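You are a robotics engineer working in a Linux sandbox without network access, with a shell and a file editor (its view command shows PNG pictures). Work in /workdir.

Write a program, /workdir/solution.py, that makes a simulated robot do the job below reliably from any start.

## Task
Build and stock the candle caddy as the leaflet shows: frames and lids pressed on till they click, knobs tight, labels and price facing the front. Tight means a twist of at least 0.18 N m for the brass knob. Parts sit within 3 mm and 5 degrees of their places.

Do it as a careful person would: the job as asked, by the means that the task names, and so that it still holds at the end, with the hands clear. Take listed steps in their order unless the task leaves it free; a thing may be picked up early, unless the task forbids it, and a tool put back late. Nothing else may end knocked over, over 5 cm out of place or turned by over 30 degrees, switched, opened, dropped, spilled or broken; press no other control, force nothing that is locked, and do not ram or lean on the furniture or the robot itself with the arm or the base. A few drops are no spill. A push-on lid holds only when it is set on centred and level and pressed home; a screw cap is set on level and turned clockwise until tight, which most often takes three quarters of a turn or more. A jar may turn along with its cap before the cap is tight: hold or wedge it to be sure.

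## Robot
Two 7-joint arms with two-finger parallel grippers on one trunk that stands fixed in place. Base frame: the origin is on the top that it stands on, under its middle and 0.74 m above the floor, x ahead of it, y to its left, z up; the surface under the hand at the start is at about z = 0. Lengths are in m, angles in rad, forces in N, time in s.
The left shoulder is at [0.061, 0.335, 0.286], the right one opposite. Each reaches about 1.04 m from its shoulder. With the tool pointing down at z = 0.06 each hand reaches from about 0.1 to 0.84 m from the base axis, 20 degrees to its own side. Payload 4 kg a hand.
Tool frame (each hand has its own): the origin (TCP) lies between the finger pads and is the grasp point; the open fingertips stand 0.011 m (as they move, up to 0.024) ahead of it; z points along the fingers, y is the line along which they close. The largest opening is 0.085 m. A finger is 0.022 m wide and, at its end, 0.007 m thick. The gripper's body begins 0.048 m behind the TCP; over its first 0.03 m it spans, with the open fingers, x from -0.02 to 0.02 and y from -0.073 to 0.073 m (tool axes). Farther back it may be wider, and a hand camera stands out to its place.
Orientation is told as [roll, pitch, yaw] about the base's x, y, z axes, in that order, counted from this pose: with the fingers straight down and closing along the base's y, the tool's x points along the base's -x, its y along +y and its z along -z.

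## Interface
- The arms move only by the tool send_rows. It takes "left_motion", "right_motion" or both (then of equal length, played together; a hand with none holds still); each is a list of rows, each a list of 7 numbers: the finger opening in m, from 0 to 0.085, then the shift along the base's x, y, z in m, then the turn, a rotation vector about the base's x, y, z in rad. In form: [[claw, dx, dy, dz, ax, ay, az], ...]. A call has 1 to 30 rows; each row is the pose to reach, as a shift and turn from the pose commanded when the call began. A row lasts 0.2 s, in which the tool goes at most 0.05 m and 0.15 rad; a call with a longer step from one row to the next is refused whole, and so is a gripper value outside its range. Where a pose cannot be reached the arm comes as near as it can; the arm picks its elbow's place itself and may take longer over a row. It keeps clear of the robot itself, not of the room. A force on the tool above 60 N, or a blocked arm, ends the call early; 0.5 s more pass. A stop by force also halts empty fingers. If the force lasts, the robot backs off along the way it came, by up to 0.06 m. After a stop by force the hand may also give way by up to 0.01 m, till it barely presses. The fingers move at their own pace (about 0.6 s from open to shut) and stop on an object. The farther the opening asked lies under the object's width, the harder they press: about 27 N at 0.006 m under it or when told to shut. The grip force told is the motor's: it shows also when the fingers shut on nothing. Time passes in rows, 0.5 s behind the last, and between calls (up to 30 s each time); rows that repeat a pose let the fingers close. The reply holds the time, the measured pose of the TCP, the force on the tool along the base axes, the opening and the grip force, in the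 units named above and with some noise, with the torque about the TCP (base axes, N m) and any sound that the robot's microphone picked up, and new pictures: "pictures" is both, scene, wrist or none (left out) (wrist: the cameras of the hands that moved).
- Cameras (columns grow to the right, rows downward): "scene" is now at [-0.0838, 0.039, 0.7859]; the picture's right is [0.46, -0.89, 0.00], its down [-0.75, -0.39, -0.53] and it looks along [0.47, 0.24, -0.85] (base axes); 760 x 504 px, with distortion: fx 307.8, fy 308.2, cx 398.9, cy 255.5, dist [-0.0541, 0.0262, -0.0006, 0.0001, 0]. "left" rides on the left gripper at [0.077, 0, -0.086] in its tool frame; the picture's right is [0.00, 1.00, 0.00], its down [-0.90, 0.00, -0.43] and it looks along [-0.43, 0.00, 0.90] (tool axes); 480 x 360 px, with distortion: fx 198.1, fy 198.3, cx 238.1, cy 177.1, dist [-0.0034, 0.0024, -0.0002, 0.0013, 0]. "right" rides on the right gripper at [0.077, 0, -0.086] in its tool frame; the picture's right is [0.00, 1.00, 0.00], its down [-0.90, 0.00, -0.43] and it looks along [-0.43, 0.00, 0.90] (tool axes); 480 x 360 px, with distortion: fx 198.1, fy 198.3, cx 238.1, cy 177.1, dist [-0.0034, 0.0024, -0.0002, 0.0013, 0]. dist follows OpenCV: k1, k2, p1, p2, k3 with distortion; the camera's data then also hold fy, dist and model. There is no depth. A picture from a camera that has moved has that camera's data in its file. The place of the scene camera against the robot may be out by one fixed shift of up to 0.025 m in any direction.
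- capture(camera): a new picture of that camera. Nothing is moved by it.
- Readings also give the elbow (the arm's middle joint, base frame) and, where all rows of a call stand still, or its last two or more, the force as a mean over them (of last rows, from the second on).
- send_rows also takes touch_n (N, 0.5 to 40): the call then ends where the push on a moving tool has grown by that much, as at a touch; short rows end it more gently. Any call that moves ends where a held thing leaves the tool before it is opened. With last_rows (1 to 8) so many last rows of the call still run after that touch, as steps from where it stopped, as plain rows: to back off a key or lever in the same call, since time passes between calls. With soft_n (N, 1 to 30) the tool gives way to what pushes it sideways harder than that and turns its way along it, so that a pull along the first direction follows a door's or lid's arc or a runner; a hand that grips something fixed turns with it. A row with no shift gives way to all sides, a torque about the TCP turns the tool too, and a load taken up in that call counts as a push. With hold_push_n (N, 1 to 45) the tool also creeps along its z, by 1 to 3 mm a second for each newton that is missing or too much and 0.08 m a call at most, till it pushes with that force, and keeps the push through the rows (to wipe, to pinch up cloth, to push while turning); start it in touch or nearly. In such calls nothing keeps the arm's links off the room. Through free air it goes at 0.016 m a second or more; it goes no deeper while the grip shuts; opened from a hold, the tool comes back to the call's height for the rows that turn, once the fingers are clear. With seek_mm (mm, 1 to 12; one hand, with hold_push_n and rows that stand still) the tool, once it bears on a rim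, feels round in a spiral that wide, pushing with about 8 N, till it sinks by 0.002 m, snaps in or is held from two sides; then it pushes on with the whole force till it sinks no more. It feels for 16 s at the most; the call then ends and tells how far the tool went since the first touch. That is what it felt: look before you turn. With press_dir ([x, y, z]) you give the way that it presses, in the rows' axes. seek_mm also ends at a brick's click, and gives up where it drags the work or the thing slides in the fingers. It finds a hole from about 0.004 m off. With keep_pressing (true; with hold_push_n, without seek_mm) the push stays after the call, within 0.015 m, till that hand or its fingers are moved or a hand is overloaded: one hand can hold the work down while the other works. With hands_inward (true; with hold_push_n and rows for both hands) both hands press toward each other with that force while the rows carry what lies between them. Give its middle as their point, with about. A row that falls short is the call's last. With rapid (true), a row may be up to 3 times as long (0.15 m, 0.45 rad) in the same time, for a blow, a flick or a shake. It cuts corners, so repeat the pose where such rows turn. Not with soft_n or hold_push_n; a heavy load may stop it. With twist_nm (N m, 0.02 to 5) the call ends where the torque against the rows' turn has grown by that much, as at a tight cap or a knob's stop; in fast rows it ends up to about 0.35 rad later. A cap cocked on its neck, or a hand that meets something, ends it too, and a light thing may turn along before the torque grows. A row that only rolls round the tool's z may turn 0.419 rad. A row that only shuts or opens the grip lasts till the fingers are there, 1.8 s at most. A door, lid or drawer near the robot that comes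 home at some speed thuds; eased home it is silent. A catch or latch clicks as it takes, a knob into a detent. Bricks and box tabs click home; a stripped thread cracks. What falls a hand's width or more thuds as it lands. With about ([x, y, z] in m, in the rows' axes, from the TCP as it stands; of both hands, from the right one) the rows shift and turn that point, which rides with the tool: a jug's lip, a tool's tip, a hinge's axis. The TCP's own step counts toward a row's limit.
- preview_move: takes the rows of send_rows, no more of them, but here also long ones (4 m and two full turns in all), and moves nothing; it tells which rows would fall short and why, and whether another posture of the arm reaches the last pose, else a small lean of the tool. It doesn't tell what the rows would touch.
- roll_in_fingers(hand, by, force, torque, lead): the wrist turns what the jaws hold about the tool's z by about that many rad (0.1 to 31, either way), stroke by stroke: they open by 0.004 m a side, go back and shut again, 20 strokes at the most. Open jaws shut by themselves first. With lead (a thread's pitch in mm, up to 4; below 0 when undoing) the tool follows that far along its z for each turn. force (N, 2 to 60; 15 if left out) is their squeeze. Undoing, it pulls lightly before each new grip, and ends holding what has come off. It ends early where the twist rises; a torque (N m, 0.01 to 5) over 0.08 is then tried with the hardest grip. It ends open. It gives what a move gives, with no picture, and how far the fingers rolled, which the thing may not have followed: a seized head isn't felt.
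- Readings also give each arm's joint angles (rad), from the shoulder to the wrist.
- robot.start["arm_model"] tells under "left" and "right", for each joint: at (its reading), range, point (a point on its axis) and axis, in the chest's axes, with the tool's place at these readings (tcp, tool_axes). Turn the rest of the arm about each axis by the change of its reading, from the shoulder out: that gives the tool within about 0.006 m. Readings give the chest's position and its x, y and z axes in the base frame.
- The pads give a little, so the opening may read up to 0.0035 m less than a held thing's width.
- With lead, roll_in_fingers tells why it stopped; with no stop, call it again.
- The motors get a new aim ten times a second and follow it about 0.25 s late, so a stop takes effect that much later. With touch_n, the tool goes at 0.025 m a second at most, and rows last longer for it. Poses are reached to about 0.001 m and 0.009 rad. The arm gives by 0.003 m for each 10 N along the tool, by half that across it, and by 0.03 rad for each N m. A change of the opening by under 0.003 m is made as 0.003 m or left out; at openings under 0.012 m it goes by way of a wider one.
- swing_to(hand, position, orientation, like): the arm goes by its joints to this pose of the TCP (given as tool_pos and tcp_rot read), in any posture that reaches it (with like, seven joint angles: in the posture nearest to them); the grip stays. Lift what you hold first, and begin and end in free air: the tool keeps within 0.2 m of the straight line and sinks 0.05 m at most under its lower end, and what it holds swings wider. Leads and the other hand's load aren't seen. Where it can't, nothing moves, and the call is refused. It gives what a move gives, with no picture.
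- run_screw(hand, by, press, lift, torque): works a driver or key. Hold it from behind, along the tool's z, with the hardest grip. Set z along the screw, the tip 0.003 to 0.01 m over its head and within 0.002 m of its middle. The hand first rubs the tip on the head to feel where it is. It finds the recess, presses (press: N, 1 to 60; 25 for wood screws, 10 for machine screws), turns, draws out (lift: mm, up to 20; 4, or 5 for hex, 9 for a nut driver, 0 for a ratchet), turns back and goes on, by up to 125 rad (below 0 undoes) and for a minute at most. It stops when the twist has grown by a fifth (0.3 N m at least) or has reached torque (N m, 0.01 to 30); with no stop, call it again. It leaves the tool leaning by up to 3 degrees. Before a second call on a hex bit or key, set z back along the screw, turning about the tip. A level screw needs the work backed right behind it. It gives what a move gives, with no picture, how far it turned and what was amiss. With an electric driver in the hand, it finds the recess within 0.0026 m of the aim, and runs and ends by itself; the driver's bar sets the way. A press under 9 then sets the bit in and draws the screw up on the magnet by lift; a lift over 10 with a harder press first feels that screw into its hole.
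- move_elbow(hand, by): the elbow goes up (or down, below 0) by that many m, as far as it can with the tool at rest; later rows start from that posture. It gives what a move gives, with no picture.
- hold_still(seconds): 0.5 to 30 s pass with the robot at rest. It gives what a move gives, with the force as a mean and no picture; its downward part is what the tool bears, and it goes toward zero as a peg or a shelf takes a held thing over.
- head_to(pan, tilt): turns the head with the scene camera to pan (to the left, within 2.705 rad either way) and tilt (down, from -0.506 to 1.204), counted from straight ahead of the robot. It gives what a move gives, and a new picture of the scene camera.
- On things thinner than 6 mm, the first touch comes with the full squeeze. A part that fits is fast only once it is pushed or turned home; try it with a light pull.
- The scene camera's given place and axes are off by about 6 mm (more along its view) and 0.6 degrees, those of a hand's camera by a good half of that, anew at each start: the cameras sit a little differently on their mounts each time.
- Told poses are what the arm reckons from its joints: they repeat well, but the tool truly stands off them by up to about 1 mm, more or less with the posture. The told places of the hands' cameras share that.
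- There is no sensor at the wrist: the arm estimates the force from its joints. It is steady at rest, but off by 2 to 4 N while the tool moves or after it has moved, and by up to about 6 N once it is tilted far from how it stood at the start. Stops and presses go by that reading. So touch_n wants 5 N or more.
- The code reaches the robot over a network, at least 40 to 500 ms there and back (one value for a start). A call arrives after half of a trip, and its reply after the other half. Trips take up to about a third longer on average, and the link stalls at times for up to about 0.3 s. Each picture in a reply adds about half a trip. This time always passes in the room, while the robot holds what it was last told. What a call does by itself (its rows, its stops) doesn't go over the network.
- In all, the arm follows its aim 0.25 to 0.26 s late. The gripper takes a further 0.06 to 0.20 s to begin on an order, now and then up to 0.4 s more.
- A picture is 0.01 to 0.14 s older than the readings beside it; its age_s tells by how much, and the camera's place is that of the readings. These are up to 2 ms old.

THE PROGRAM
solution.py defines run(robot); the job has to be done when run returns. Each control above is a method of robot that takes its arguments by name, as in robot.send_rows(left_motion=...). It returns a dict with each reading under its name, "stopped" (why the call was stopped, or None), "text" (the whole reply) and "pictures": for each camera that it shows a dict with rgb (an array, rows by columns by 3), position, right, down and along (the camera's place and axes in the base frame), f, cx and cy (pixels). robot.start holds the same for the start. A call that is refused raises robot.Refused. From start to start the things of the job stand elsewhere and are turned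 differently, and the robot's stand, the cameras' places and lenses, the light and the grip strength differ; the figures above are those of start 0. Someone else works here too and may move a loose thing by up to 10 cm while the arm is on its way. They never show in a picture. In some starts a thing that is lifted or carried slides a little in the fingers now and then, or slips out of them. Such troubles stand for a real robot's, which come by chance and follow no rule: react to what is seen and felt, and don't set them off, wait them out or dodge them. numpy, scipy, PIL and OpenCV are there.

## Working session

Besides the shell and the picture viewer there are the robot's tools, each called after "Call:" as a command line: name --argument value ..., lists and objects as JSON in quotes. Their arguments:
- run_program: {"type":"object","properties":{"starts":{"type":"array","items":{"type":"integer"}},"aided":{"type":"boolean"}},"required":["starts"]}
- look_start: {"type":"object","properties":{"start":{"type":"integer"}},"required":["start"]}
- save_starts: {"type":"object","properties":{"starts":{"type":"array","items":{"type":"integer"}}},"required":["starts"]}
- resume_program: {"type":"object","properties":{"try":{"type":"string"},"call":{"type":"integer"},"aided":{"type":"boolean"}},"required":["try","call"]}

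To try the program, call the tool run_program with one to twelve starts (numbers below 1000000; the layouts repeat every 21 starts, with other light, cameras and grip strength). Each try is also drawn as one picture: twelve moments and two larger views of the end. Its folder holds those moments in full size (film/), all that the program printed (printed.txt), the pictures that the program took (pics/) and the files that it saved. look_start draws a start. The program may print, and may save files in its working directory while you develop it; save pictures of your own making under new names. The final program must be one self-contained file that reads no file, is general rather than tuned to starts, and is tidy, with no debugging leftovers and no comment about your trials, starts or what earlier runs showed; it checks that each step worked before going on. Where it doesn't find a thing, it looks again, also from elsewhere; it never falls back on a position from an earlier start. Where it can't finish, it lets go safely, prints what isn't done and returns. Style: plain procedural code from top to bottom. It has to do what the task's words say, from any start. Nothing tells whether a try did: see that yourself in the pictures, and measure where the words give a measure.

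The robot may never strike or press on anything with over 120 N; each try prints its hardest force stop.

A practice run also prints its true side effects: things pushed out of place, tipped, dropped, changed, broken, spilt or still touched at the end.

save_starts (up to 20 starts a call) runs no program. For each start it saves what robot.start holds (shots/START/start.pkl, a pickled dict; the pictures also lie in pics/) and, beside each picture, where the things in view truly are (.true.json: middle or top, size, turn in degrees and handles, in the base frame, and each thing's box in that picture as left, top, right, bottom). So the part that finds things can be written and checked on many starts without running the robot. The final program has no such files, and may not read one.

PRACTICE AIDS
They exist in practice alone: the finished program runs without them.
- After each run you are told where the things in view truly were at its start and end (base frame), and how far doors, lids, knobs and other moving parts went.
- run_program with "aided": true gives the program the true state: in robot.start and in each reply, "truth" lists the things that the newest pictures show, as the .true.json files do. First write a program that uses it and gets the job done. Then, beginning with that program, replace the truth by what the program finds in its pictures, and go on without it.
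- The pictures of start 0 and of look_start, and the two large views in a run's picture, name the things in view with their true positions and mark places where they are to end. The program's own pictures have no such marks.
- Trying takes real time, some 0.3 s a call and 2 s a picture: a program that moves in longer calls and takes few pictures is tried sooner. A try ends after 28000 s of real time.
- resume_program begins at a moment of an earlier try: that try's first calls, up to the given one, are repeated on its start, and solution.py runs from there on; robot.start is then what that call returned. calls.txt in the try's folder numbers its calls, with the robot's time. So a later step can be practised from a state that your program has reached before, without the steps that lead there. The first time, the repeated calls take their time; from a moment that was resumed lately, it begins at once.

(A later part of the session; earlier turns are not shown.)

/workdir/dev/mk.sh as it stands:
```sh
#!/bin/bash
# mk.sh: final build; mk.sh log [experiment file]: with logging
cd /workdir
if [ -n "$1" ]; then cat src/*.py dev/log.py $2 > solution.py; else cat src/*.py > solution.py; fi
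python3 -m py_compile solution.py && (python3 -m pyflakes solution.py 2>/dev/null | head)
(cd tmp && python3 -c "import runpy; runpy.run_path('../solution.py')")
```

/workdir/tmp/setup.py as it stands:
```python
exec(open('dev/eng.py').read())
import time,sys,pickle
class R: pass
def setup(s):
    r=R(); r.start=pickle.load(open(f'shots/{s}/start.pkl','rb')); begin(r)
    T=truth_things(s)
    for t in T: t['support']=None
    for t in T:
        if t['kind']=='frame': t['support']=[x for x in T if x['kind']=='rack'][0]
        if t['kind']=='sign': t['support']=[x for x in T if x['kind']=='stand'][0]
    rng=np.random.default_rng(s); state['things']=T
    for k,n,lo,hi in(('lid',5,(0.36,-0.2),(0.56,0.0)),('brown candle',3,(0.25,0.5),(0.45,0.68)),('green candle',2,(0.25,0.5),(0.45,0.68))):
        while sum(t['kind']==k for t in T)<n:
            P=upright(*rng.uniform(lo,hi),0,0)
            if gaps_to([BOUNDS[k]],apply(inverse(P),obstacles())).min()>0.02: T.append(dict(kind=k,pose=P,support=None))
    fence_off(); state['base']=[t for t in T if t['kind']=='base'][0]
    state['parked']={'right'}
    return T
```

```bash
cd /workdir; cat src/60_plan* src/70_handle*
```

```text
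# ---------------------------------------------------------------- choosing hand and grip

# How a kind of part is handled:
#   spots       points between the pads, the best first; lowest: the height down to which the fingers reach
#   middle      the height at which it is held when it has fallen over
#   width       between the pads; heading: the camera's side; leans: of the hand, the best first
#   directions  in how many the grip can be turned round the part; even: whether the part fits in each of them
#   lift        from this far above, the part is looked at and taken; hover: the same for its seat
#   entry       this far above its seat the part first meets it; depth: once below this, it is in
Handling = namedtuple("Handling", "spots lowest middle width heading leans directions even lift hover entry depth")
LEANS = (0, -0.2, 0.2, -0.4, 0.4, -0.6, 0.6)
HANDLING = {
    "candle": Handling([(0, 0, 0.046)], 0.031, 0.038, 0.047, -PI / 2, LEANS, 24, False, 0.06, 0.04, 0.008, 0.004),
    "lid": Handling([(0, 0, 0.012)], 0.0045, 0.0115, 0.0485, 0, LEANS[:5], 16, True, 0.07, 0.035, 0.006, 0.0034),
    "frame": Handling([(0, 0, 0.2)], 0.186, 0.14, 0.016, 0, LEANS[:5], 2, True, 0.085, 0.05, 0.024, 0.012),
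    "tier": Handling([(0, 0, 0.023)], 0.006, 0.012, 0.0595, 0, LEANS[:5], 2, True, 0.13, 0.16, 0.135, 0.01),
    "bar": Handling([(x, 0, 0.009) for x in (0.05, 0.085, -0.11, 0.12)], 0.002, 0.008, 0.022, 0, LEANS, 2, True,
                    0.08, 0.06, 0.028, 0.008),
    "knob": Handling([(0, 0, 0.012)], 0.0045, 0.011, 0.0255, 0, LEANS[:1], 16, True, 0.07, 0.035, 0.0065, 0.003),
    "sign": Handling([(0, y, 0.021) for y in (-0.006, -0.0085)], 0.0125, 0.015, 0.06, -PI / 2, (0.3, 0.2, 0.4, 0.55),
                     1, False, 0.07, 0.045, 0.01, 0.005),
    "stand": Handling([(0, 0, 0.011)], 0.005, 0.009, 0.04, 0, LEANS[:5], 2, False, 0.07, 0.05, 0.002, 0.003)}
SPARE = 0.016                          # the fingers open this much wider than what they take
SQUEEZE = 0.0075                       # and are told to shut this much narrower
SKIM = 0.001                           # the fingertips stay this far over the table


def handling_of(thing):
    return HANDLING[family(thing["kind"])]


def grips_for(thing, goal):
    """Tool poses in a part's frame with which it can be taken and set at goal: (effort, the grip in each direction)."""
    how = handling_of(thing)
    tipped = is_tipped(thing["pose"], goal)
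    spots, leans = ([(0, 0, how.middle)], np.linspace(-2.5, 2.5, 36)) if tipped else (how.spots, how.leans)
    spins = [frame(axes=turn(z=direction)) for direction in around(max(how.directions, 2 * tipped))]
    for (rank, point), lean in product(enumerate(spots), leans):
        grips = [spin @ pointing(point, how.heading, lean) for spin in spins]
        if tipped:
            ends = [min((pose @ grip for grip in grips), key=lambda end: end[2, 2]) for pose in (thing["pose"], goal)]
            effort = 4 + 4 * max(end[2, 2] for end in ends)
            past = min(0.008, *((end[2, 3] - SKIM - 0.011 * abs(end[2, 0])) / max(-end[2, 2], 0.1) for end in ends))
        else:
            effort = rank + 2 * abs(lean - leans[0])
            past = (point[2] - how.lowest - 0.011 * abs(np.sin(lean))) / np.cos(lean)
        if effort < 2.05 or not tipped:
            yield effort, [grip @ frame((0, 0, past - tip_of(how.width))) for grip in grips]


def strain(hand, pose, lift, solids, points):
    """How awkward it is for a hand to come down to a pose from lift above it; infinite if it can't."""
    low, high = (posture(hand, above(pose, height)) for height in (0, lift))
    if low is None or high is None or abs(pose[2, 1]) > 0.2 or over_table(solids, pose) < SKIM / 2:
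        return np.inf
    room = min(clearance(solids, above(pose, height), points) for height in (0, lift / 2, lift))
    folds = np.array([low[3], high[3]])
    return (np.inf if room < 0.0005 else 0) + 120 * max(0, 0.01 - room) + 2 * max(0, abs(low[6]) - 2.3) \
        + 4 * np.maximum(0, np.maximum(0.75 - folds, folds - 2.35)).max()


def plan(thing, goal):
    """The easiest way to bring a thing to goal: effort, hand, its pose at the thing and its grip at goal. Or None."""
    how, points = handling_of(thing), obstacles(thing)
    solids = hand_solids(how.width + SPARE)
    round_about = [points[np.linalg.norm(points[:, :2] - pose[:2, 3], axis=1) < 0.32] for pose in (thing["pose"], goal)]
    whim = np.random.default_rng(state["mishaps"])     # after mishaps, other ways get their turn
    best = {"effort": np.inf}
    for hand in HANDS:
        for effort, grips in grips_for(thing, goal):
            effort += 0.8 * (hand in state["parked"]) + 0.4 * (hand == "right")
            luck = whim.uniform(0, 0.3 * state["mishaps"], len(grips))
            if effort >= best["effort"]:
                continue
            take, leave = (np.array([strain(hand, pose @ grip, lift, solids, some) for grip in grips])
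                           for pose, lift, some in zip((thing["pose"], goal), (how.lift, how.hover), round_about))
            if thing.get("front"):
                take += np.minimum(np.abs(wrap(around(len(grips)))), 1) ** 2 * 1.5     # keep the label in view
            first, second = (np.array([(0 if angles is None else angles[6]) for angles in (
                posture(hand, pose @ grip) for grip in grips)]) for pose in (thing["pose"], goal))
            take += luck + 0.15 * np.abs(first - reading(hand, "joint angles")[6])
            if thing["kind"] == "knob":
                leave += 0.5 * np.maximum(0, MIRROR[hand] * second + 0.5)      # keep room for the wrist to roll
            totals = effort + take[:, None] + leave + 0.1 * np.abs(first[:, None] - second)
            totals[~(how.even | np.eye(len(grips), dtype=bool))] = np.inf
            i, j = np.unravel_index(totals.argmin(), totals.shape)
            if totals[i, j] < best["effort"] and route(
                    hand, above(thing["pose"] @ grips[i], how.lift), above(goal @ grips[j], how.hover),
                    {"thing": thing, "held": inverse(grips[i]), "width": how.width}):
                best = {"effort": totals[i, j], "hand": hand, "grasp": thing["pose"] @ grips[i], "grip": grips[j]}
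    return best if "hand" in best else None


def effort_of(thing, goal):
    way = plan(thing, goal)
    return way["effort"] if way else np.inf


def room_beside(pose):
    """How far a place lies from the line between the caddy's frames."""
    x, y, _ = np.abs(apply(inverse(state["base"]["pose"]), pose[:3, 3]))
    return np.hypot(max(0, x - POST_X), y)


def free_places(thing, axes):
    """Free poses on the table for a thing with its axes turned so, those in easiest reach of both arms first."""
    points, box, rest = obstacles(thing), [BOUNDS[thing["kind"]]], resting(thing["kind"], axes)
    places = [place for place in GRID[::8, ::8].reshape(-1, 2) if room_beside(upright(*place, 0, 0)) > 0.125
              and cv2.pointPolygonTest(state["table"], tuple(place.tolist()), True) > 0.02]
    places.sort(key=lambda at: sum((np.linalg.norm(at - shoulder[:2]) - 0.45) ** 2 for shoulder in state["shoulder"].values()))
    for count, place in enumerate(places):
        poses = (upright(*place, 0, yaw) @ rest for yaw in around(12) * 5 + count)
        yield from islice((pose for pose in poses if clearance(box, pose, points) > 0.025), 2)


def stopover(mover, thing, goals):
    """A place to which mover can be taken so that thing, which is it or stands in it, can go on to one of the goals."""
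    start, best = mover["pose"], (np.inf, None)
    for count, place in enumerate(free_places(mover, start[:3, :3])):
        effort = effort_of(mover, place)
        if effort < best[0]:
            put(mover, place)
            effort += min(effort_of(thing, goal) for goal in goals)
            put(mover, start)
            best = min(best, (effort, place), key=lambda choice: choice[0])
        if count >= (16 if best[1] is not None else 80):
            break
    if best[1] is None:
        raise Mishap(f"no hand can bring the {thing['kind']} to its place")
    return best[1]


# ---------------------------------------------------------------- taking and setting down

NEARBY = (0.002, 0.002, FIXED, FIXED, FIXED, 0.01)
PERCHED = (0.002, 0.002, 0.003, 0.02, 0.02, 0.01)
LEANING = (0.002, 0.0005, FIXED, 0.1, FIXED, 0.01)
IN_FINGERS = (0.0007, 0.0005, 0.005, 0.015, 0.04, 0.01)     # a load slides down, or swings between the pads
HIDING = ("tier", "bar", "knob")       # in the hand, these hide their seats
PROBES = [0.0013 * side * np.array([x, y, 0])
          for x, y in ((0, 0), (0, 1), (1, 0), (0, 2), (1.2, 1.2), (1.2, -1.2), (2, 0)) for side in SIDES]


def place_of(support, seat):
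    return support["pose"] @ seat if support else seat


def approach(thing, goal):
    """Brings a hand over a thing, as far as need be for the thing to be seen. Returns the way it is to be taken."""
    how, hand = handling_of(thing), None
    for _ in range(4):
        way = plan(thing, goal)
        if way is None:
            break
        if hand == way["hand"] and np.linalg.norm(turn_between(tool(hand), way["grasp"])) < 0.45:
            return way
        hand = way["hand"]
        travel(hand, above(way["grasp"], how.lift), min(OPEN, how.width + SPARE))
        if is_tipped(thing["pose"], goal):
            return way
        view = take_view(hand)
        for other in state["things"]:
            if not other["support"] and not rests_on(thing, other) and apart(other["pose"], thing["pose"]) < 0.11:
                pose = home_in(view, other, STANDING)
                put(other, other["pose"] if pose is None else pose)
        sight(view, thing)
    raise Mishap(f"the {thing['kind']} cannot be taken as it stands")


def fetch(thing, goal):
    """Takes a thing up with a grip in which it can be set down at goal."""
    how, way, tipped = handling_of(thing), approach(thing, goal), is_tipped(thing["pose"], goal)
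    hand, grasp, pose = way["hand"], way["grasp"], None
    unseen = tipped or (thing["kind"] == "sign" and way["grip"][2, 2] > -0.94)     # too flat a view to measure it
    thing["pose"] = grasp @ inverse(way["grip"])       # a part that fits in several directions has no front of its own
    if not lower(hand, grasp, touch_n=TOUCH) or distance(tool(hand), grasp) < 0.003:
        settle(hand, grasp, 0.001)
        width = set_gap(hand, how.width - SQUEEZE)
        if abs(width - how.width) < 0.003:
            pose = tool(hand) @ inverse(way["grip"]) if unseen else home_in(take_view(hand), thing, NEARBY)
    if pose is None:
        thing["lost"] = tipped
        set_gap(hand, min(OPEN, how.width + SPARE))
        rise(hand, above(grasp, how.lift)[2, 3] - tool(hand)[2, 3])
        raise Mishap(f"the fingers have missed the {thing['kind']}")
    state["load"] = {"thing": thing, "hand": hand, "held": inverse(tool(hand)) @ pose, "width": width, "tries": 0,
                     "grip": inverse(pose) @ tool(hand), "unseen": unseen,
                     "from": (thing["support"], inverse(place_of(thing["support"], np.eye(4))) @ pose)}
    thing["support"] = None
    rise(hand, how.lift)


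def check_load(view):
    """Measures how the load sits in the fingers now."""
    load = state["load"]
    thing, here = load["thing"], view["tool"]
    spread = np.array(IN_FINGERS) * ((0.4, 1, 1, 1, 0.25, 1) if thing["kind"] == "sign" else 1)     # only its top shows
    pose = home_in(view, thing, spread, pointing(here[:3, 3], heading_of(here)))
    if pose is None:
        raise Mishap(f"the {thing['kind']} has shifted in the fingers")
    put(thing, pose)
    if family(thing["kind"]) == "candle" and thing.get("front"):
        read_label([view], thing)
    load["held"] = inverse(here) @ thing["pose"]


def set_down(support, seat):
    """Lowers the load into its seat on a support, or onto the table, and keeps hold of it."""
    load = state["load"]
    hand, how = load["hand"], handling_of(load["thing"])
    travel(hand, above(place_of(support, seat) @ inverse(load["held"]), how.hover))
    for probe in PROBES[load["thing"].get("misplaced", 0):]:
        view = take_view(hand)
        if not load["unseen"]:
            check_load(view)
        if support and load["thing"]["kind"] not in HIDING:
            sight(view, support, NEARBY, place_of(support, seat))
        goal = place_of(support, seat @ frame(probe)) @ inverse(load["held"])
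        if np.linalg.norm(turn_between(tool(hand), goal)) > 0.25:
            travel(hand, above(goal, how.hover))
        over = above(goal, how.entry + 0.004)
        landed = lower(hand, over, touch_n=TOUCH)
        if not landed:
            settle(hand, over, 0.0006, load["held"][:3, 3])
            near = above(state["aim"][hand], -how.entry)
            landed = follow(hand, line(state["aim"][hand], near, 0.02) + line(near, above(near, -0.013), 0.00105),
                            touch_n=TOUCH)
        if landed and tool(hand)[2, 3] - goal[2, 3] < (how.depth if support else 0.01):
            return
        rise(hand, goal[2, 3] + how.hover - tool(hand)[2, 3])
    raise Mishap(f"the {load['thing']['kind']} does not go into its place")


def let_go(support, seat):
    """Opens the fingers on a load that stands in its seat, and takes the hand up."""
    load, state["load"] = state["load"], None
    thing, how = load["thing"], handling_of(load["thing"])
    put(thing, place_of(support, seat))
    thing.update(support=support, hand=load["hand"], grip=inverse(thing["pose"]) @ tool(load["hand"]))
    set_gap(load["hand"], min(OPEN, how.width + SPARE))
    rise(load["hand"], how.lift)


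def put_back():
    """Returns the load to where it was taken from; by feel, if it sits too askew to be measured."""
    load = state["load"]
    hand, (support, seat) = load["hand"], load["from"]
    if load["tries"] < 3 and holding():
        set_down(support, seat)
    else:
        grasp = place_of(support, seat) @ load["grip"]
        load.update(tries=3, width=float(reading(hand, "finger_gap")), held=above(inverse(load["grip"]), 0.04))
        travel(hand, above(grasp, handling_of(load["thing"]).lift + 0.02))
        settle(hand, state["aim"][hand], 0.0006)
        glide(hand, above(grasp, -0.003), 0.003, touch_n=TOUCH)
        load["thing"]["lost"] = True
    let_go(support, seat)


def recover():
    """Sorts out what a mishap has left: a load that is gone or will not go in, and things that are lost."""
    load = state["load"]
    if load:
        call("hold_still", seconds=0.5)
    if load and reading(load["hand"], "finger_gap") < state["gap"][load["hand"]] + 0.002:
        state["load"], thing, (support, seat) = None, load["thing"], load["from"]
        fell_back = apart(thing["pose"], place_of(support, seat)) < 0.02
        put(thing, place_of(support, seat) if fell_back else upright(*thing["pose"][:2, 3], 0, yaw_of(thing["pose"])))
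        thing.update(lost=True, support=support if fell_back else None)
        rise(load["hand"], 0.05)
    elif load:
        load["tries"] += 1
        if load["tries"] > 1 or not holding():
            put_back()
    for thing in state["things"]:
        if thing.get("lost"):
            search(state["load"]["hand"] if state["load"] else "left", thing)


def persist(action, *arguments):
    """Does something, and begins it anew after a mishap."""
    points = obstacles()
    state.update(stops=[], tall=points[(points[:, 2] > 0.2) & (points[:, 0] > 0.15)])
    for state["mishaps"] in range(12):
        try:
            recover()
            return action(*arguments)
        except (Mishap, ValueError) as mishap:
            print(f"Trying again: {mishap}")
            last = mishap
    raise last
```

```bash
cd /workdir; cat src/80_steps* src/90_run*; (timeout 500 python3 tmp/plan_test.py 0 2 6 9 11 13 > tmp/pt1.txt 2>&1 &) 
```

```text
# ---------------------------------------------------------------- the steps of the leaflet

# Name, kind of part, what it goes on, and where on that.
STEPS = [("left lower candle", "brown candle", "base", (-0.085, 0, 0.0117)),
         ("middle lower candle", "green candle", "base", (0, 0, 0.0117)),
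         ("right lower candle", "brown candle", "base", (0.085, 0, 0.0117)),
         ("left lower lid", "lid", "left lower candle", (0, 0, 0.0565)),
         ("middle lower lid", "lid", "middle lower candle", (0, 0, 0.0565)),
         ("right lower lid", "lid", "right lower candle", (0, 0, 0.0565)),
         ("left frame", "frame", "base", (-POST_X, 0, 0.012)),
         ("right frame", "frame", "base", (POST_X, 0, 0.012)),
         ("upper tier", "tier", "base", (0, 0, 0.1277)),
         ("left upper candle", "green candle", "upper tier", (-0.05, 0, 0.003)),
         ("right upper candle", "brown candle", "upper tier", (0.05, 0, 0.003)),
         ("left upper lid", "lid", "left upper candle", (0, 0, 0.0565)),
         ("right upper lid", "lid", "right upper candle", (0, 0, 0.0565)),
         ("handle bar", "bar", "base", (0, 0, 0.2345)),
         ("left knob", "knob", "left frame", (0, 0, 0.2441)),
         ("right knob", "knob", "right frame", (0, 0, 0.2441)),
         ("price sign", "sign", "base", (0, -0.0576, 0.008))]
THREAD, PITCH = 0.0056, 0.001          # a knob runs this far down its stud in all, and in each turn


def hover_over(thing):
    """Brings the hand that has set a part down over it again, with the fingers open."""
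    how = handling_of(thing)
    over, opening = above(thing["pose"] @ thing["grip"], how.lift), min(OPEN, how.width + SPARE)
    if distance(tool(thing["hand"]), over) > 0.025 or state["gap"][thing["hand"]] != opening:
        travel(thing["hand"], over, opening)


def press_home(hand, forces):
    """Pushes straight down, harder and harder, till a click has been heard. Returns whether it was."""
    for force in forces:
        if "snap" not in state["heard"]:
            follow(hand, [state["aim"][hand]] * 10, hold_push_n=force, press_dir=[0, 0, -1])
    return "snap" in state["heard"]


def press_lid(hand, lid):
    """Presses on the middle of a lid with the shut fingertips."""
    axes = state["aim"][hand][:3, :3]
    edge = np.array([-0.011 * np.sign(axes[2, 0].round(1)), 0, tip_of(0)])
    set_gap(hand, 0)
    lower(hand, frame(apply(lid["pose"], (0, 0, 0.022)) - axes @ edge, axes), touch_n=TOUCH)
    lid["fast"] = lid["placed"] = press_home(hand, (24, 36))
    rise(hand, 0.05)
    if not lid["fast"]:
        raise Mishap("the lid does not click")
    put(lid, lid["support"]["pose"] @ lid["seat"])


def face_front(lid):
    """Looks whether a candle has turned while its lid went on, and turns it back by the lid."""
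    hand, candle, how = lid["hand"], lid["support"], HANDLING["lid"]
    for _ in range(3):
        if not find_front(hand, candle):
            raise Mishap("the candle's label is not to be seen")
        off = turn_between(candle["pose"], candle["support"]["pose"] @ candle["seat"])[2]
        if abs(off) < 0.035:
            return
        hover_over(lid)
        lower(hand, lid["pose"] @ lid["grip"], touch_n=TOUCH)
        set_gap(hand, how.width - SQUEEZE)
        aim, middle = state["aim"][hand], frame(lid["pose"][:3, 3])
        glide(hand, middle @ frame(axes=turn(z=off)) @ inverse(middle) @ aim)
        put(candle, candle["pose"] @ frame(axes=turn(z=off)))
        set_gap(hand, how.width + SPARE)
        rise(hand, how.lift)
    raise Mishap("the candle's label does not face the front")


def roll(hand, knob, by, torque):
    """Turns a knob on its stud, clockwise by above zero. Returns whether the twist has risen to torque."""
    reply = call("roll_in_fingers", hand=hand, by=by, force=20, lead=1000 * PITCH * np.sign(by), torque=torque)
    state["aim"][hand] = tool(hand)
    knob["turned"] = max(0, knob["turned"] + reply["fingers rolled"])
    set_gap(hand, HANDLING["knob"].width + SPARE)
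    return "twist" in str(reply["stopped"])


def screw_on(hand, knob):
    """Runs a knob down its stud till it is tight; where it jams on the way, it is backed off a turn."""
    how, loose = HANDLING["knob"], knob["pose"] @ knob["grip"]
    start, stiff = pointing(loose[:3, 3], polar(hand, loose)[1] + 1), False    # from here the wrist has room to roll
    for _ in range(10):
        sunk = min(THREAD, PITCH * knob["turned"] / (2 * PI))
        travel(hand, above(start, how.lift), how.width + SPARE)
        if lower(hand, above(start, -sunk), touch_n=TOUCH) and tool(hand)[2, 3] > start[2, 3] + 0.003:
            rise(hand, how.lift)
            state["base"]["lost"] = True
            raise Mishap("the knob is not where it was")
        if not stiff:
            stiff = roll(hand, knob, 16, 0.25)
        elif sunk < 0.6 * THREAD:
            roll(hand, knob, -2 * PI, 0.25)
            stiff = False
        else:
            stiff = knob["fast"] = roll(hand, knob, 2, 0.32) or sunk == THREAD
        rise(hand, how.lift)
        if knob["fast"]:
            put(knob, above(knob["pose"], -THREAD))
            return
    knob["placed"] = PITCH * knob["turned"] / (2 * PI) < 2 * THREAD      # else it has not taken to the thread
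    raise Mishap("the knob does not come tight")


def carry(thing, seat, support=None):
    """Takes a thing to another place on the table, or into a holder."""
    if not state["load"]:
        fetch(thing, place_of(support, seat))
    set_down(support, seat)
    let_go(support, seat)


def stand_up(thing, support, seat):
    """Turns a part that has fallen over a quarter turn towards upright, or else on the table so that it can be."""
    if "holder" in thing:
        holder, place = thing["holder"]
        goals = [(place, holder), (place @ frame(axes=turn(z=PI)), holder), (seat, support)]
    else:
        axes = UPRIGHT if lean_of(thing["pose"]) < 2 else ON_SIDE
        goals = [(place, None) for place in islice(free_places(thing, axes), 24)]
    efforts = [effort_of(thing, place_of(holder, place)) for place, holder in goals]
    if min(efforts, default=np.inf) < np.inf:
        carry(thing, *goals[np.argmin(efforts)])
    else:
        carry(thing, stopover(thing, thing, [place_of(holder, place) for place, holder in goals[:8]]))
    search(thing["hand"], thing)


def front_known(thing):
    """Looks for a part's front if it has one. Returns whether there is no doubt left about it."""
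    if not thing.get("front") and family(thing["kind"]) in ("candle", "sign"):
        thing["front"] = find_front("left", thing)
        return thing["front"]
    return True


def take_up(thing, support, seat):
    """Gets a part into a hand that can set it in its seat, if need be by way of other places on the table."""
    for _ in range(4):
        if is_tipped(thing["pose"]):
            stand_up(thing, support, seat)
    if is_tipped(thing["pose"]):
        raise Mishap(f"the {thing['kind']} does not stay upright")
    goal, mover = support["pose"] @ seat, thing
    if thing["support"] and thing["support"]["kind"] == "stand":
        mover = thing["support"]
    if not front_known(thing) or plan(thing, goal) is None:
        if mover is not thing:
            mover.setdefault("home", mover["pose"])
        carry(mover, stopover(mover, thing, [goal]))
    if not front_known(thing):
        raise Mishap(f"the {thing['kind']}'s front is not to be seen")
    fetch(thing, goal)


def make_room():
    """Takes the bar aside if it lies so close that no hand would fit between it and the upper tier."""
    bar = next(thing for thing in state["things"] if thing["kind"] == "bar")
    if room_beside(bar["pose"]) < 0.108 or state["load"]:
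        seat = next(frame(at) for _, kind, _, at in STEPS if kind == "bar")
        carry(bar, stopover(bar, bar, [state["base"]["pose"] @ seat]))


def look_ahead(thing, support, seat):
    """Looks at a seat with the empty hand: at a stud from all round, else from where the hand will hold the part."""
    goal = support["pose"] @ seat
    way = plan(thing, goal)
    if way and thing["kind"] == "knob":
        views = max(views_round(way["hand"], goal[:3, 3], 0.17, (0, -0.3, 0.3)), key=len, default=[])
        pose, agreement, _ = fit(views, support, NEARBY, goal, np.zeros(6))
        if agreement < LEAST_AGREEMENT:
            state["base"]["lost"] = True
            raise Mishap("the stud is not where it was")
        put(support, pose)
    elif way:
        travel(way["hand"], above(goal @ way["grip"], handling_of(thing).hover), OPEN)
        sight(take_view(way["hand"]), support)


def bring(thing, support, seat):
    """Takes a part to its seat and leaves it there; a frame is pressed home first, a knob started on its thread."""
    if state["load"] and state["load"]["thing"] is not thing:
        put_back()
    if not state["load"]:
        if thing["kind"] in HIDING:
            look_ahead(thing, support, seat)
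        take_up(thing, support, seat)
    hand, state["heard"] = state["load"]["hand"], ""
    set_down(support, seat)
    if thing["kind"] == "frame" and not press_home(hand, (24, 36)):
        rise(hand, HANDLING["frame"].hover)
        raise Mishap("the frame does not click")
    if thing["kind"] == "knob":
        thing["turned"] = 0
        roll(hand, thing, 3, 0.25)
    thing.update(seat=seat, placed=True, fast=thing["kind"] in ("frame", "lid") and "snap" in state["heard"])
    let_go(support, seat)


def bar_on_studs(hand, bar):
    """The bar's pose as views from all round show it: down on both frames, or with one end caught on a stud."""
    views = max(views_round(hand, bar["pose"][:3, 3], 0.3, (0.3, 0)), key=len, default=[])
    results = [fit(views, bar, (0.002, 0.002, 0.01, 0.02, 0.08, 0.01), bar["pose"],
                   np.array([0, 0, 0.0138 * abs(side), 0, 0.095 * side, 0])) for side in (0, -1, 1)]
    pose, agreement, _ = max(results, key=lambda result: result[1])
    return pose if agreement > LEAST_AGREEMENT else None


def inspect(thing):
    """Looks whether a part sits right; if not, it counts as loose again."""
    hand, kind, goal = thing["hand"], family(thing["kind"]), thing["support"]["pose"] @ thing["seat"]
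    if kind == "bar":
        pose = bar_on_studs(hand, thing)
    else:
        hover_over(thing)
        view = take_view(hand)
        pose = home_in(view, thing, {"tier": PERCHED, "sign": LEANING}.get(kind, NEARBY))
    thing["placed"] = False
    if pose is None:
        thing["lost"] = True
        raise Mishap(f"the {thing['kind']} has not stayed in its place")
    put(thing, pose)
    if kind == "candle" and not (read_label([view], thing) or find_front(hand, thing)):
        raise Mishap("the candle's label is not to be seen")
    pose, askew = thing["pose"], {"candle": 0.2, "sign": 0.07}.get(kind, 0.05)     # a candle is trued by its lid
    if apart(pose, goal) > 0.0028 or distance(pose, goal) > 0.005 or np.linalg.norm(turn_between(pose, goal)) > askew:
        thing["misplaced"] = thing.get("misplaced", 0) + 1
        raise Mishap(f"the {thing['kind']} does not sit right")
    put(thing, upright(*pose[:2, 3], goal[2, 3], yaw_of(pose)))
    thing["placed"] = True


def install(thing, support, seat):
    """Brings a part to its seat, looks whether it sits right and makes it fast there."""
    if not thing.get("placed"):
        bring(thing, support, seat)
    if thing["kind"] == "knob":
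        screw_on(thing["hand"], thing)
    elif not thing["fast"]:
        inspect(thing)
        if thing["kind"] == "lid":
            press_lid(thing["hand"], thing)
    if thing["kind"] == "lid":
        face_front(thing)


def easiest(kind, goal, used):
    """The unused part of a kind that is easiest to bring to goal."""
    spare = [thing for thing in state["things"] if thing["kind"] == kind and not any(thing is part for part in used)]
    return spare[0] if len(spare) == 1 else min(
        spare, key=lambda thing: effort_of(thing, goal) + 3 * apart(thing["pose"], goal))


def begin(robot):
    """Notes what is known before the robot has looked round."""
    start = robot.start
    state.update(robot=robot, readings=dict(start), things=[], load=None, heard="", parked=set(), mishaps=0,
                 open=TABLE_TOP)
    state["shoulder"] = {hand: np.array([0.06, MIRROR[hand] * 0.33, 0.286]) for hand in HANDS}
    state["aim"] = {hand: tool(hand) for hand in HANDS}
    state["gap"] = {hand: OPEN for hand in HANDS}
    state["mount"] = {hand: np.eye(4) for hand in HANDS}
    state["fixtures"] = surface_points([disc(x, y, (0, 0.36), 0.05, "unknown") for x, y, _ in state["shoulder"].values()]
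                                       + [disc(-0.03, 0, (0, 0.7), 0.06, "unknown")], 0.015)


def withdraw():
    """Sets down whatever is still held, and takes both hands clear."""
    load = state["load"]
    for last_resort in (False, True):
        try:
            if state["load"] and holding():
                if last_resort:
                    glide(load["hand"], above(tool(load["hand"]), -load["thing"]["pose"][2, 3] - 0.01), touch_n=TOUCH)
                    let_go(None, load["thing"]["pose"])
                else:
                    put_back()
        except Mishap as mishap:
            print(f"While letting go: {mishap}")
    state["load"] = None
    for hand in HANDS:
        try:
            park(hand)
        except Mishap as mishap:
            print(f"While taking the {hand} hand clear: {mishap}")


def run(robot):
    begin(robot)
    done = {}
    try:
        persist(survey)
        done["base"] = state["base"] = next(thing for thing in state["things"] if thing["kind"] == "base")
        for hand in HANDS[::-1]:
            persist(calibrate, hand, done["base"])
        for name, kind, support, at in STEPS:
            if kind == "tier":
                persist(make_room)
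            part = easiest(kind, done[support]["pose"] @ frame(at), done.values())
            persist(install, part, done[support], frame(at))
            done[name] = part
        for thing in state["things"]:
            if "home" in thing:
                persist(carry, thing, thing["home"])
        print("The caddy is built and stocked.")
    except Exception as mishap:
        print(f"Stopped: {mishap}. Not done: {', '.join(step[0] for step in STEPS if step[0] not in done) or 'tidying up'}.")
    withdraw()
```

```bash
cd /workdir; sleep 200; cat tmp/pt1.txt; ls runs/035_start47/states runs/035_start43/states runs/035_start48/states runs/035_start56/states | tr '\n' ' '; cat dev/log.py | head -120; cat dev/resume.py
```

```text
0 9s ca:l0.3 ca:l0.2 ca:l0.1 li:l0.2 li:l0.1 li:l0.1 fr:l0.4 fr:l0.2 ti:l0.1 ca:l0.2 ca:l0.1 li:l0.1 li:l0.5/0.2 ba:l1.0/0.4 kn:l0.1 kn:l0.0 si:l1.6/0.2
2 23s ca:l0.2 ca:l0.1 ca:l0.1 li:l0.2 li:l0.1 li:l0.1 fr:l0.3 fr:l0.2 ti:l0.1 ca:l0.2 ca:l0.2 li:l0.2 li:l0.5/0.2 ba:r2.2/0.2 kn:l1.0 kn:l0.0 si:l1.4/0.2
6 21s ca:l0.8/0.2 ca:l1.3/0.6 ca:l0.9/0.4 li:l0.2 li:l0.5/0.2 li:l0.8/0.2 fr:l0.1 fr:l0.7/0.2 ROOM ti:l0.2 ca:l1.2/0.4 ca:l0.2 li:l0.2 li:l0.1 ba:l0.1 kn:l0.0 kn:l0.0 si:l1.6/0.3
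9 22s ca:l0.4 ca:l0.3 ca:l0.6 li:l0.2 li:l0.1 li:l0.1 fr:l0.4 fr:l0.3 ti:l0.1 ca:l0.9/0.2 ca:l0.4 li:l0.2 li:l0.2 ba:l1.1/0.2 kn:l0.2 kn:l0.0 si:RELAY[ 0.42 -0.04]r2.5/0.3
11 24s ca:l0.5 ca:l0.1 ca:l0.4 li:l0.1 li:l0.1 li:l0.3 fr:l0.3 fr:l0.4 ti:l0.1 ca:l0.7/0.2 ca:l0.3 li:l0.2 li:l0.1 ba:l1.0/0.2 kn:l0.1 kn:l0.0 si:RELAY[ 0.48 -0.07]r2.4/0.3
13 27s ca:l0.7/0.2 ca:l0.5/0.2 ca:l0.4 li:l0.7/0.2 li:l0.3 li:l0.1 fr:l0.3 fr:l0.2 ti:l0.2 ca:l0.1 ca:l0.0 li:l0.2 li:l0.2 ba:l1.2/0.4 kn:l0.1 kn:l0.0 si:RELAY[ 0.32 -0.07]r2.6/0.3
runs/035_start43/states: 113.pkl 138.pkl 163.pkl 189.pkl 225.pkl 258.pkl 81.pkl  runs/035_start47/states: 111.pkl 136.pkl 165.pkl 189.pkl 213.pkl 271.pkl 289.pkl 309.pkl 331.pkl 351.pkl 378.pkl 406.pkl 435.pkl 464.pkl 548.pkl 83.pkl  runs/035_start48/states: 125.pkl 94.pkl  runs/035_start56/states: 111.pkl 132.pkl 157.pkl 182.pkl 206.pkl 233.pkl 250.pkl 273.pkl 293.pkl 314.pkl 341.pkl 368.pkl 396.pkl 426.pkl 481.pkl 534.pkl 82.pkl 

# ---- development logging
import time as _time, pickle as _pickle, traceback as _tb, os as _os, sys as _sys
np.set_printoptions(precision=4,suppress=True,linewidth=200)
_log=open('log.txt','w'); _G=globals(); _S={'calls':0,'truth':[],'last':{},'t0':_time.time(),'depth':0}
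_NAMES={'caddy base':'base','upper tier':'tier','wooden handle bar':'bar','small brown candle':'brown candle','small green candle':'green candle','chalk price sign':'sign','end frame':'frame','brass knob':'knob','small candle lid':'lid'}
def _L(*a): print(*a,file=_log,flush=True)
def _pp(P): return f"{(1000*P[:3,3]).round(1)} {np.degrees(Rotation.from_matrix(P[:3,:3]).as_euler('xyz')).round(1)}"
def _wrapf(name):
    def deco(f):
        inner=_G[name]; _G[name]=lambda *a,**k: f(inner,*a,**k)
    return deco
_minit=Mishap.__init__
def _mi(self,*a):
    _minit(self,*a); _L('!!! MISHAP',a,'call',_S['calls'],' < '.join(f.name for f in _tb.extract_stack()[::-1] if f.name[0] not in '_<')[:120])
Mishap.__init__=_mi
@_wrapf('call')
def _call(inner,control,**k):
    _S['calls']+=1; r=inner(control,**k)
    if 'truth' in r and r.get('pictures'): _S['truth']=r['truth']['things'] if isinstance(r['truth'],dict) else r['truth']
    if control=='roll_in_fingers' and 'fingers rolled' not in r:
        _L('!!! KEYS',list(r)); r['fingers rolled']=float(r['text'].split('fingers rolled:')[1].split()[0])
    if control in('capture','hold_still') and not r.get('heard'): return r
    h=k.get('hand') or ('right' if 'right_motion' in k else 'left'); rows=k.get(h+'_motion',[]); s=state['readings']
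    opts={a:b for a,b in k.items() if a not in(h+'_motion','hand','position','orientation','like','press_dir')}
    _L(f"  #{_S['calls']} t{s['t']:.0f} {h[0]} {control if control!='send_rows' else len(rows)} {opts or ''} p{(1000*tool(h)[:3,3]).round(1)} F{np.round(s[h+'_wrist_force'],0)} gap{1000*s[h+'_finger_gap']:.1f} sw{1000*(np.array(s[h+'_elbow'])-state['shoulder'][h])@unit(np.cross(apply(tool(h),(0,0,-0.31))-state['shoulder'][h],(0,0,1))):.0f} q7 {s[h+'_joint angles'][6]:.2f} J{s[h+'_joint angles'][0]:.1f},{s[h+'_joint angles'][2]:.1f}",
       *( ['STOP',r['stopped'].split('): ')[-1][:45]] if r.get('stopped') else []),*(['HEARD',r['heard']] if r.get('heard') else []))
    odd=[l for l in r['text'].split('\n') if l.split(':')[0] not in _S['known'] and 'mean force' not in l and 'joints allow' not in l and 'stopped' not in l and l.strip()]
    if odd: _L('     TEXT',str(odd)[:400])
    return r
def _true(thing,pose):
    c=apply(pose,{'base':(0,-0.007,0)}.get(thing['kind'],(0,0,0)))
    T=[t for t in _S['truth'] if _NAMES.get(t['name'])==thing['kind']]
    if not T: return ''
    t=min(T,key=lambda t:np.hypot(t['centre'][0]-c[0],t['centre'][1]-c[1])+abs(t['foot_top_z'][0]-c[2]))
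    dy=np.degrees(wrap(yaw_of(pose)-np.radians(t['yaw'])))
    if thing['kind'] in('frame','tier','bar'): dy=(dy+90)%180-90
    if thing['kind'] in('lid','knob'): dy=0
    return f"ERR {1000*(c[0]-t['centre'][0]):.1f} {1000*(c[1]-t['centre'][1]):.1f} {1000*(c[2]-t['foot_top_z'][0]):.1f} yaw {dy:.1f} tilt {t['tilt']}"
@_wrapf('take_view')
def _tv(inner,hand):
    v=inner(hand); v['call']=_S['calls']; v['hand']=hand
    _S.setdefault('views',[]).append(dict(call=v['call'],hand=hand,tool=v['tool'],gap=v['gap'],camera=v['camera'],truth=_S['truth'],things=[(t['kind'],t['pose']) for t in state['things']],load=state['load'] and [t is state['load']['thing'] for t in state['things']].index(True)))
    return v
@_wrapf('fit')
def _fit(inner,*a,**k):
    r=inner(*a,**k); _S.setdefault('fits',[]).append(r); return r
@_wrapf('home_in')
def _hi(inner,view,thing,spread,pivot=None):
    _S['fits']=[]; P=inner(view,thing,spread,pivot); F=_S['fits']; Q=thing['pose']; b=max(F,key=lambda r:r[1]*min(r[2],30)-100*distance(r[0],Q))
    A=(Q if pivot is None else pivot)[:3,:3].T
    _S.setdefault('hi',[]).append(dict(call=view.get('call'),index=[t is thing for t in state['things']].index(True),start=Q,spread=spread,pivot=pivot,result=P,things=[(t['kind'],t['pose']) for t in state['things']],full=_pickle.loads(_pickle.dumps(state['things']))))
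    _L(f"    fit@{view.get('call')} {thing['kind']} {'HELD ' if spread[2]==0.005 else ''}{'NONE ' if P is None else ''}q{b[1]:.2f} n{b[2]} x{len(F)} moved {(1000*A@(b[0][:3,3]-Q[:3,3])).round(1)} {(1000*A@turn_between(Q,b[0])).round(0)} at {(1000*b[0][:3,3]).round(1)}",_true(thing,b[0]))
    return P
for _n in('read_label','read_price'):
    @_wrapf(_n)
    def _rl(inner,views,thing):
        Q=thing['pose']; r=inner(views,thing); _L(f"    front@{views[-1].get('call')} {r} turned {np.degrees(turn_between(Q,thing['pose'])[2]):.1f} off camera {np.degrees(wrap(heading_of(views[-1]['tool'])-yaw_of(thing['pose'])+PI/2)):.0f}",_true(thing,thing['pose'])); return r
@_wrapf('plan')
def _plan(inner,thing,goal):
    t=_time.time(); r=inner(thing,goal)
    _L(f"    plan {thing['kind']} {thing['pose'][:2,3].round(3)}",r and f"{r['hand']} e{r['effort']:.2f} head {np.degrees(heading_of(inverse(thing['pose'])@r['grasp'])):.0f} lean {np.arccos(min(1,-r['grip'][2,2])):.1f}",f'{_time.time()-t:.1f}s'); return r
@_wrapf('calibrate')
def _cal(inner,hand,base):
    inner(hand,base); _L('  mount',hand,_pp(state['mount'][hand]),'base',_pp(base['pose']),_true(base,base['pose']))
@_wrapf('survey')
def _sv(inner):
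    inner()
    for t in state['things']: _L('   ',t['kind'],_pp(t['pose']))
@_wrapf('persist')
def _per(inner,action,*a):
    if action is _G['install']:
        _L(f"== install {a[0]['kind']} call {_S['calls']} t{state['readings']['t']:.0f} real {_time.time()-_S['t0']:.0f} cpu {_time.process_time():.0f}")
    def act(*b):
        try: return action(*b)
        except Mishap: raise
        except Exception: _L('!!! CRASH',_tb.format_exc()[-1500:]); raise
    return inner(act,*a)
@_wrapf('recover')
def _rec(inner):
    try: return inner()
    except Mishap: raise
    except Exception: _L('!!! CRASH',_tb.format_exc()[-1500:]); raise
@_wrapf('examine')
def _ex(inner,hand,thing,guesses):
    _S['fits']=[]; _L(' - examine',thing['kind'],len(guesses),_pp(guesses[0])); t=_time.time(); P=inner(hand,thing,guesses)
    _S.setdefault('hi',[]).append(dict(call=_S['calls'],index=[t is thing for t in state['things']].index(True),guesses=guesses,result=P,full=_pickle.loads(_pickle.dumps(state['things']))))
    best={}
    for r in _S['fits']:
        k=(round(lean_of(r[0])/PI*2),round(r[0][2,1]) if thing['kind']=='sign' else 0)
        if k not in best or r[1]**2*r[2]**.5>best[k][1]**2*best[k][2]**.5: best[k]=r
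    _L(f"    examined@{_S['calls']}",' | '.join(f"{k} q{r[1]:.2f} n{r[2]}" for k,r in best.items()),'->',None if P is None else _pp(P),f'{_time.time()-t:.0f}s')
    if P is not None:
        m=middle_of(thing['kind'],P); T=[t for t in _S['truth'] if _NAMES.get(t['name'])==thing['kind']]
        if T: t=min(T,key=lambda t:np.linalg.norm(m[:3,3]-t['centre'])); _L('    TRUE middle err',(1000*(m[:3,3]-t['centre'])).round(1),'tilt',t['tilt'],'yaw',t['yaw'])
    return P
@_wrapf('look_ahead')
def _la(inner,thing,support,seat):
    _S['fits']=[]; Q=support['pose']; inner(thing,support,seat)
    if thing['kind']=='knob' and _S['fits']: r=_S['fits'][-1]; _L(f"    stud@{_S['calls']} q{r[1]:.2f} n{r[2]} moved {(1000*(r[0]-Q)[:3,3]).round(1)}",_true(support,r[0]))
for _n in('stand_up','face_front','fetch','set_down','let_go','search','stopover','put_back','press_lid','screw_on','inspect','look_ahead','find_front','withdraw'):
    def _mk(n):
        @_wrapf(n)
        def _w(inner,*a):
            _L(' -',n); return inner(*a)
    _mk(_n)
@_wrapf('easiest')
def _ea(inner,kind,goal,used):
    used=list(used); _os.makedirs('states',exist_ok=True)
    _pickle.dump(({k:v for k,v in state.items() if k not in('robot','readings')},used),open(f"states/{_S['calls']}.pkl",'wb'))
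    return inner(kind,goal,used)
@_wrapf('run')
def _run(inner,robot):
    _S['known']=set(robot.start)|{'taken','heard'}
    try: (_G.get('_experiment') or inner)(robot)
    finally:
        _pickle.dump((_S.get('views'),_S.get('hi')),open('views.pkl','wb'))
        _L(f"END calls {_S['calls']} t{state['readings']['t']:.0f} real {_time.time()-_S['t0']:.0f} cpu {_time.process_time():.0f}")

def _experiment(robot):
    begin(robot)
    _,_S['calls'],UPTO,lost,blob=min(_SPECS,key=lambda s:abs(s[0]-robot.start['t']))
    st,used=_pickle.loads(__import__('base64').b64decode(blob)); state.update(st)
    if lost: state['aim']={h:tool(h) for h in HANDS}; state['gap']={h:float(reading(h,'finger_gap')) for h in HANDS}
    state.setdefault('stops',[]); state.setdefault('tall',np.zeros((0,3)))
    done=dict(zip(['base']+[s[0] for s in STEPS],used))
    try:
        for name, kind, support, at in STEPS[len(used)-1:UPTO]:
            if kind == "tier": persist(make_room)
            if lost:
                part=min((t for t in state['things'] if t['kind']==kind and not t.get('placed')),key=lambda t:apart(t['pose'],tool('left'))); part['lost']=True; lost=False
            else: part = easiest(kind, done[support]["pose"] @ frame(at), done.values())
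            persist(install, part, done[support], frame(at))
            done[name] = part
        for thing in state["things"]:
            if "home" in thing:
                persist(carry, thing, thing["home"])
        print("The caddy is built and stocked.")
    except Mishap as mishap:
        print(f"Stopped: {mishap}.")
    withdraw()
```

```bash
cd /workdir; dev/mk.sh log
```

```text
(no output)
```

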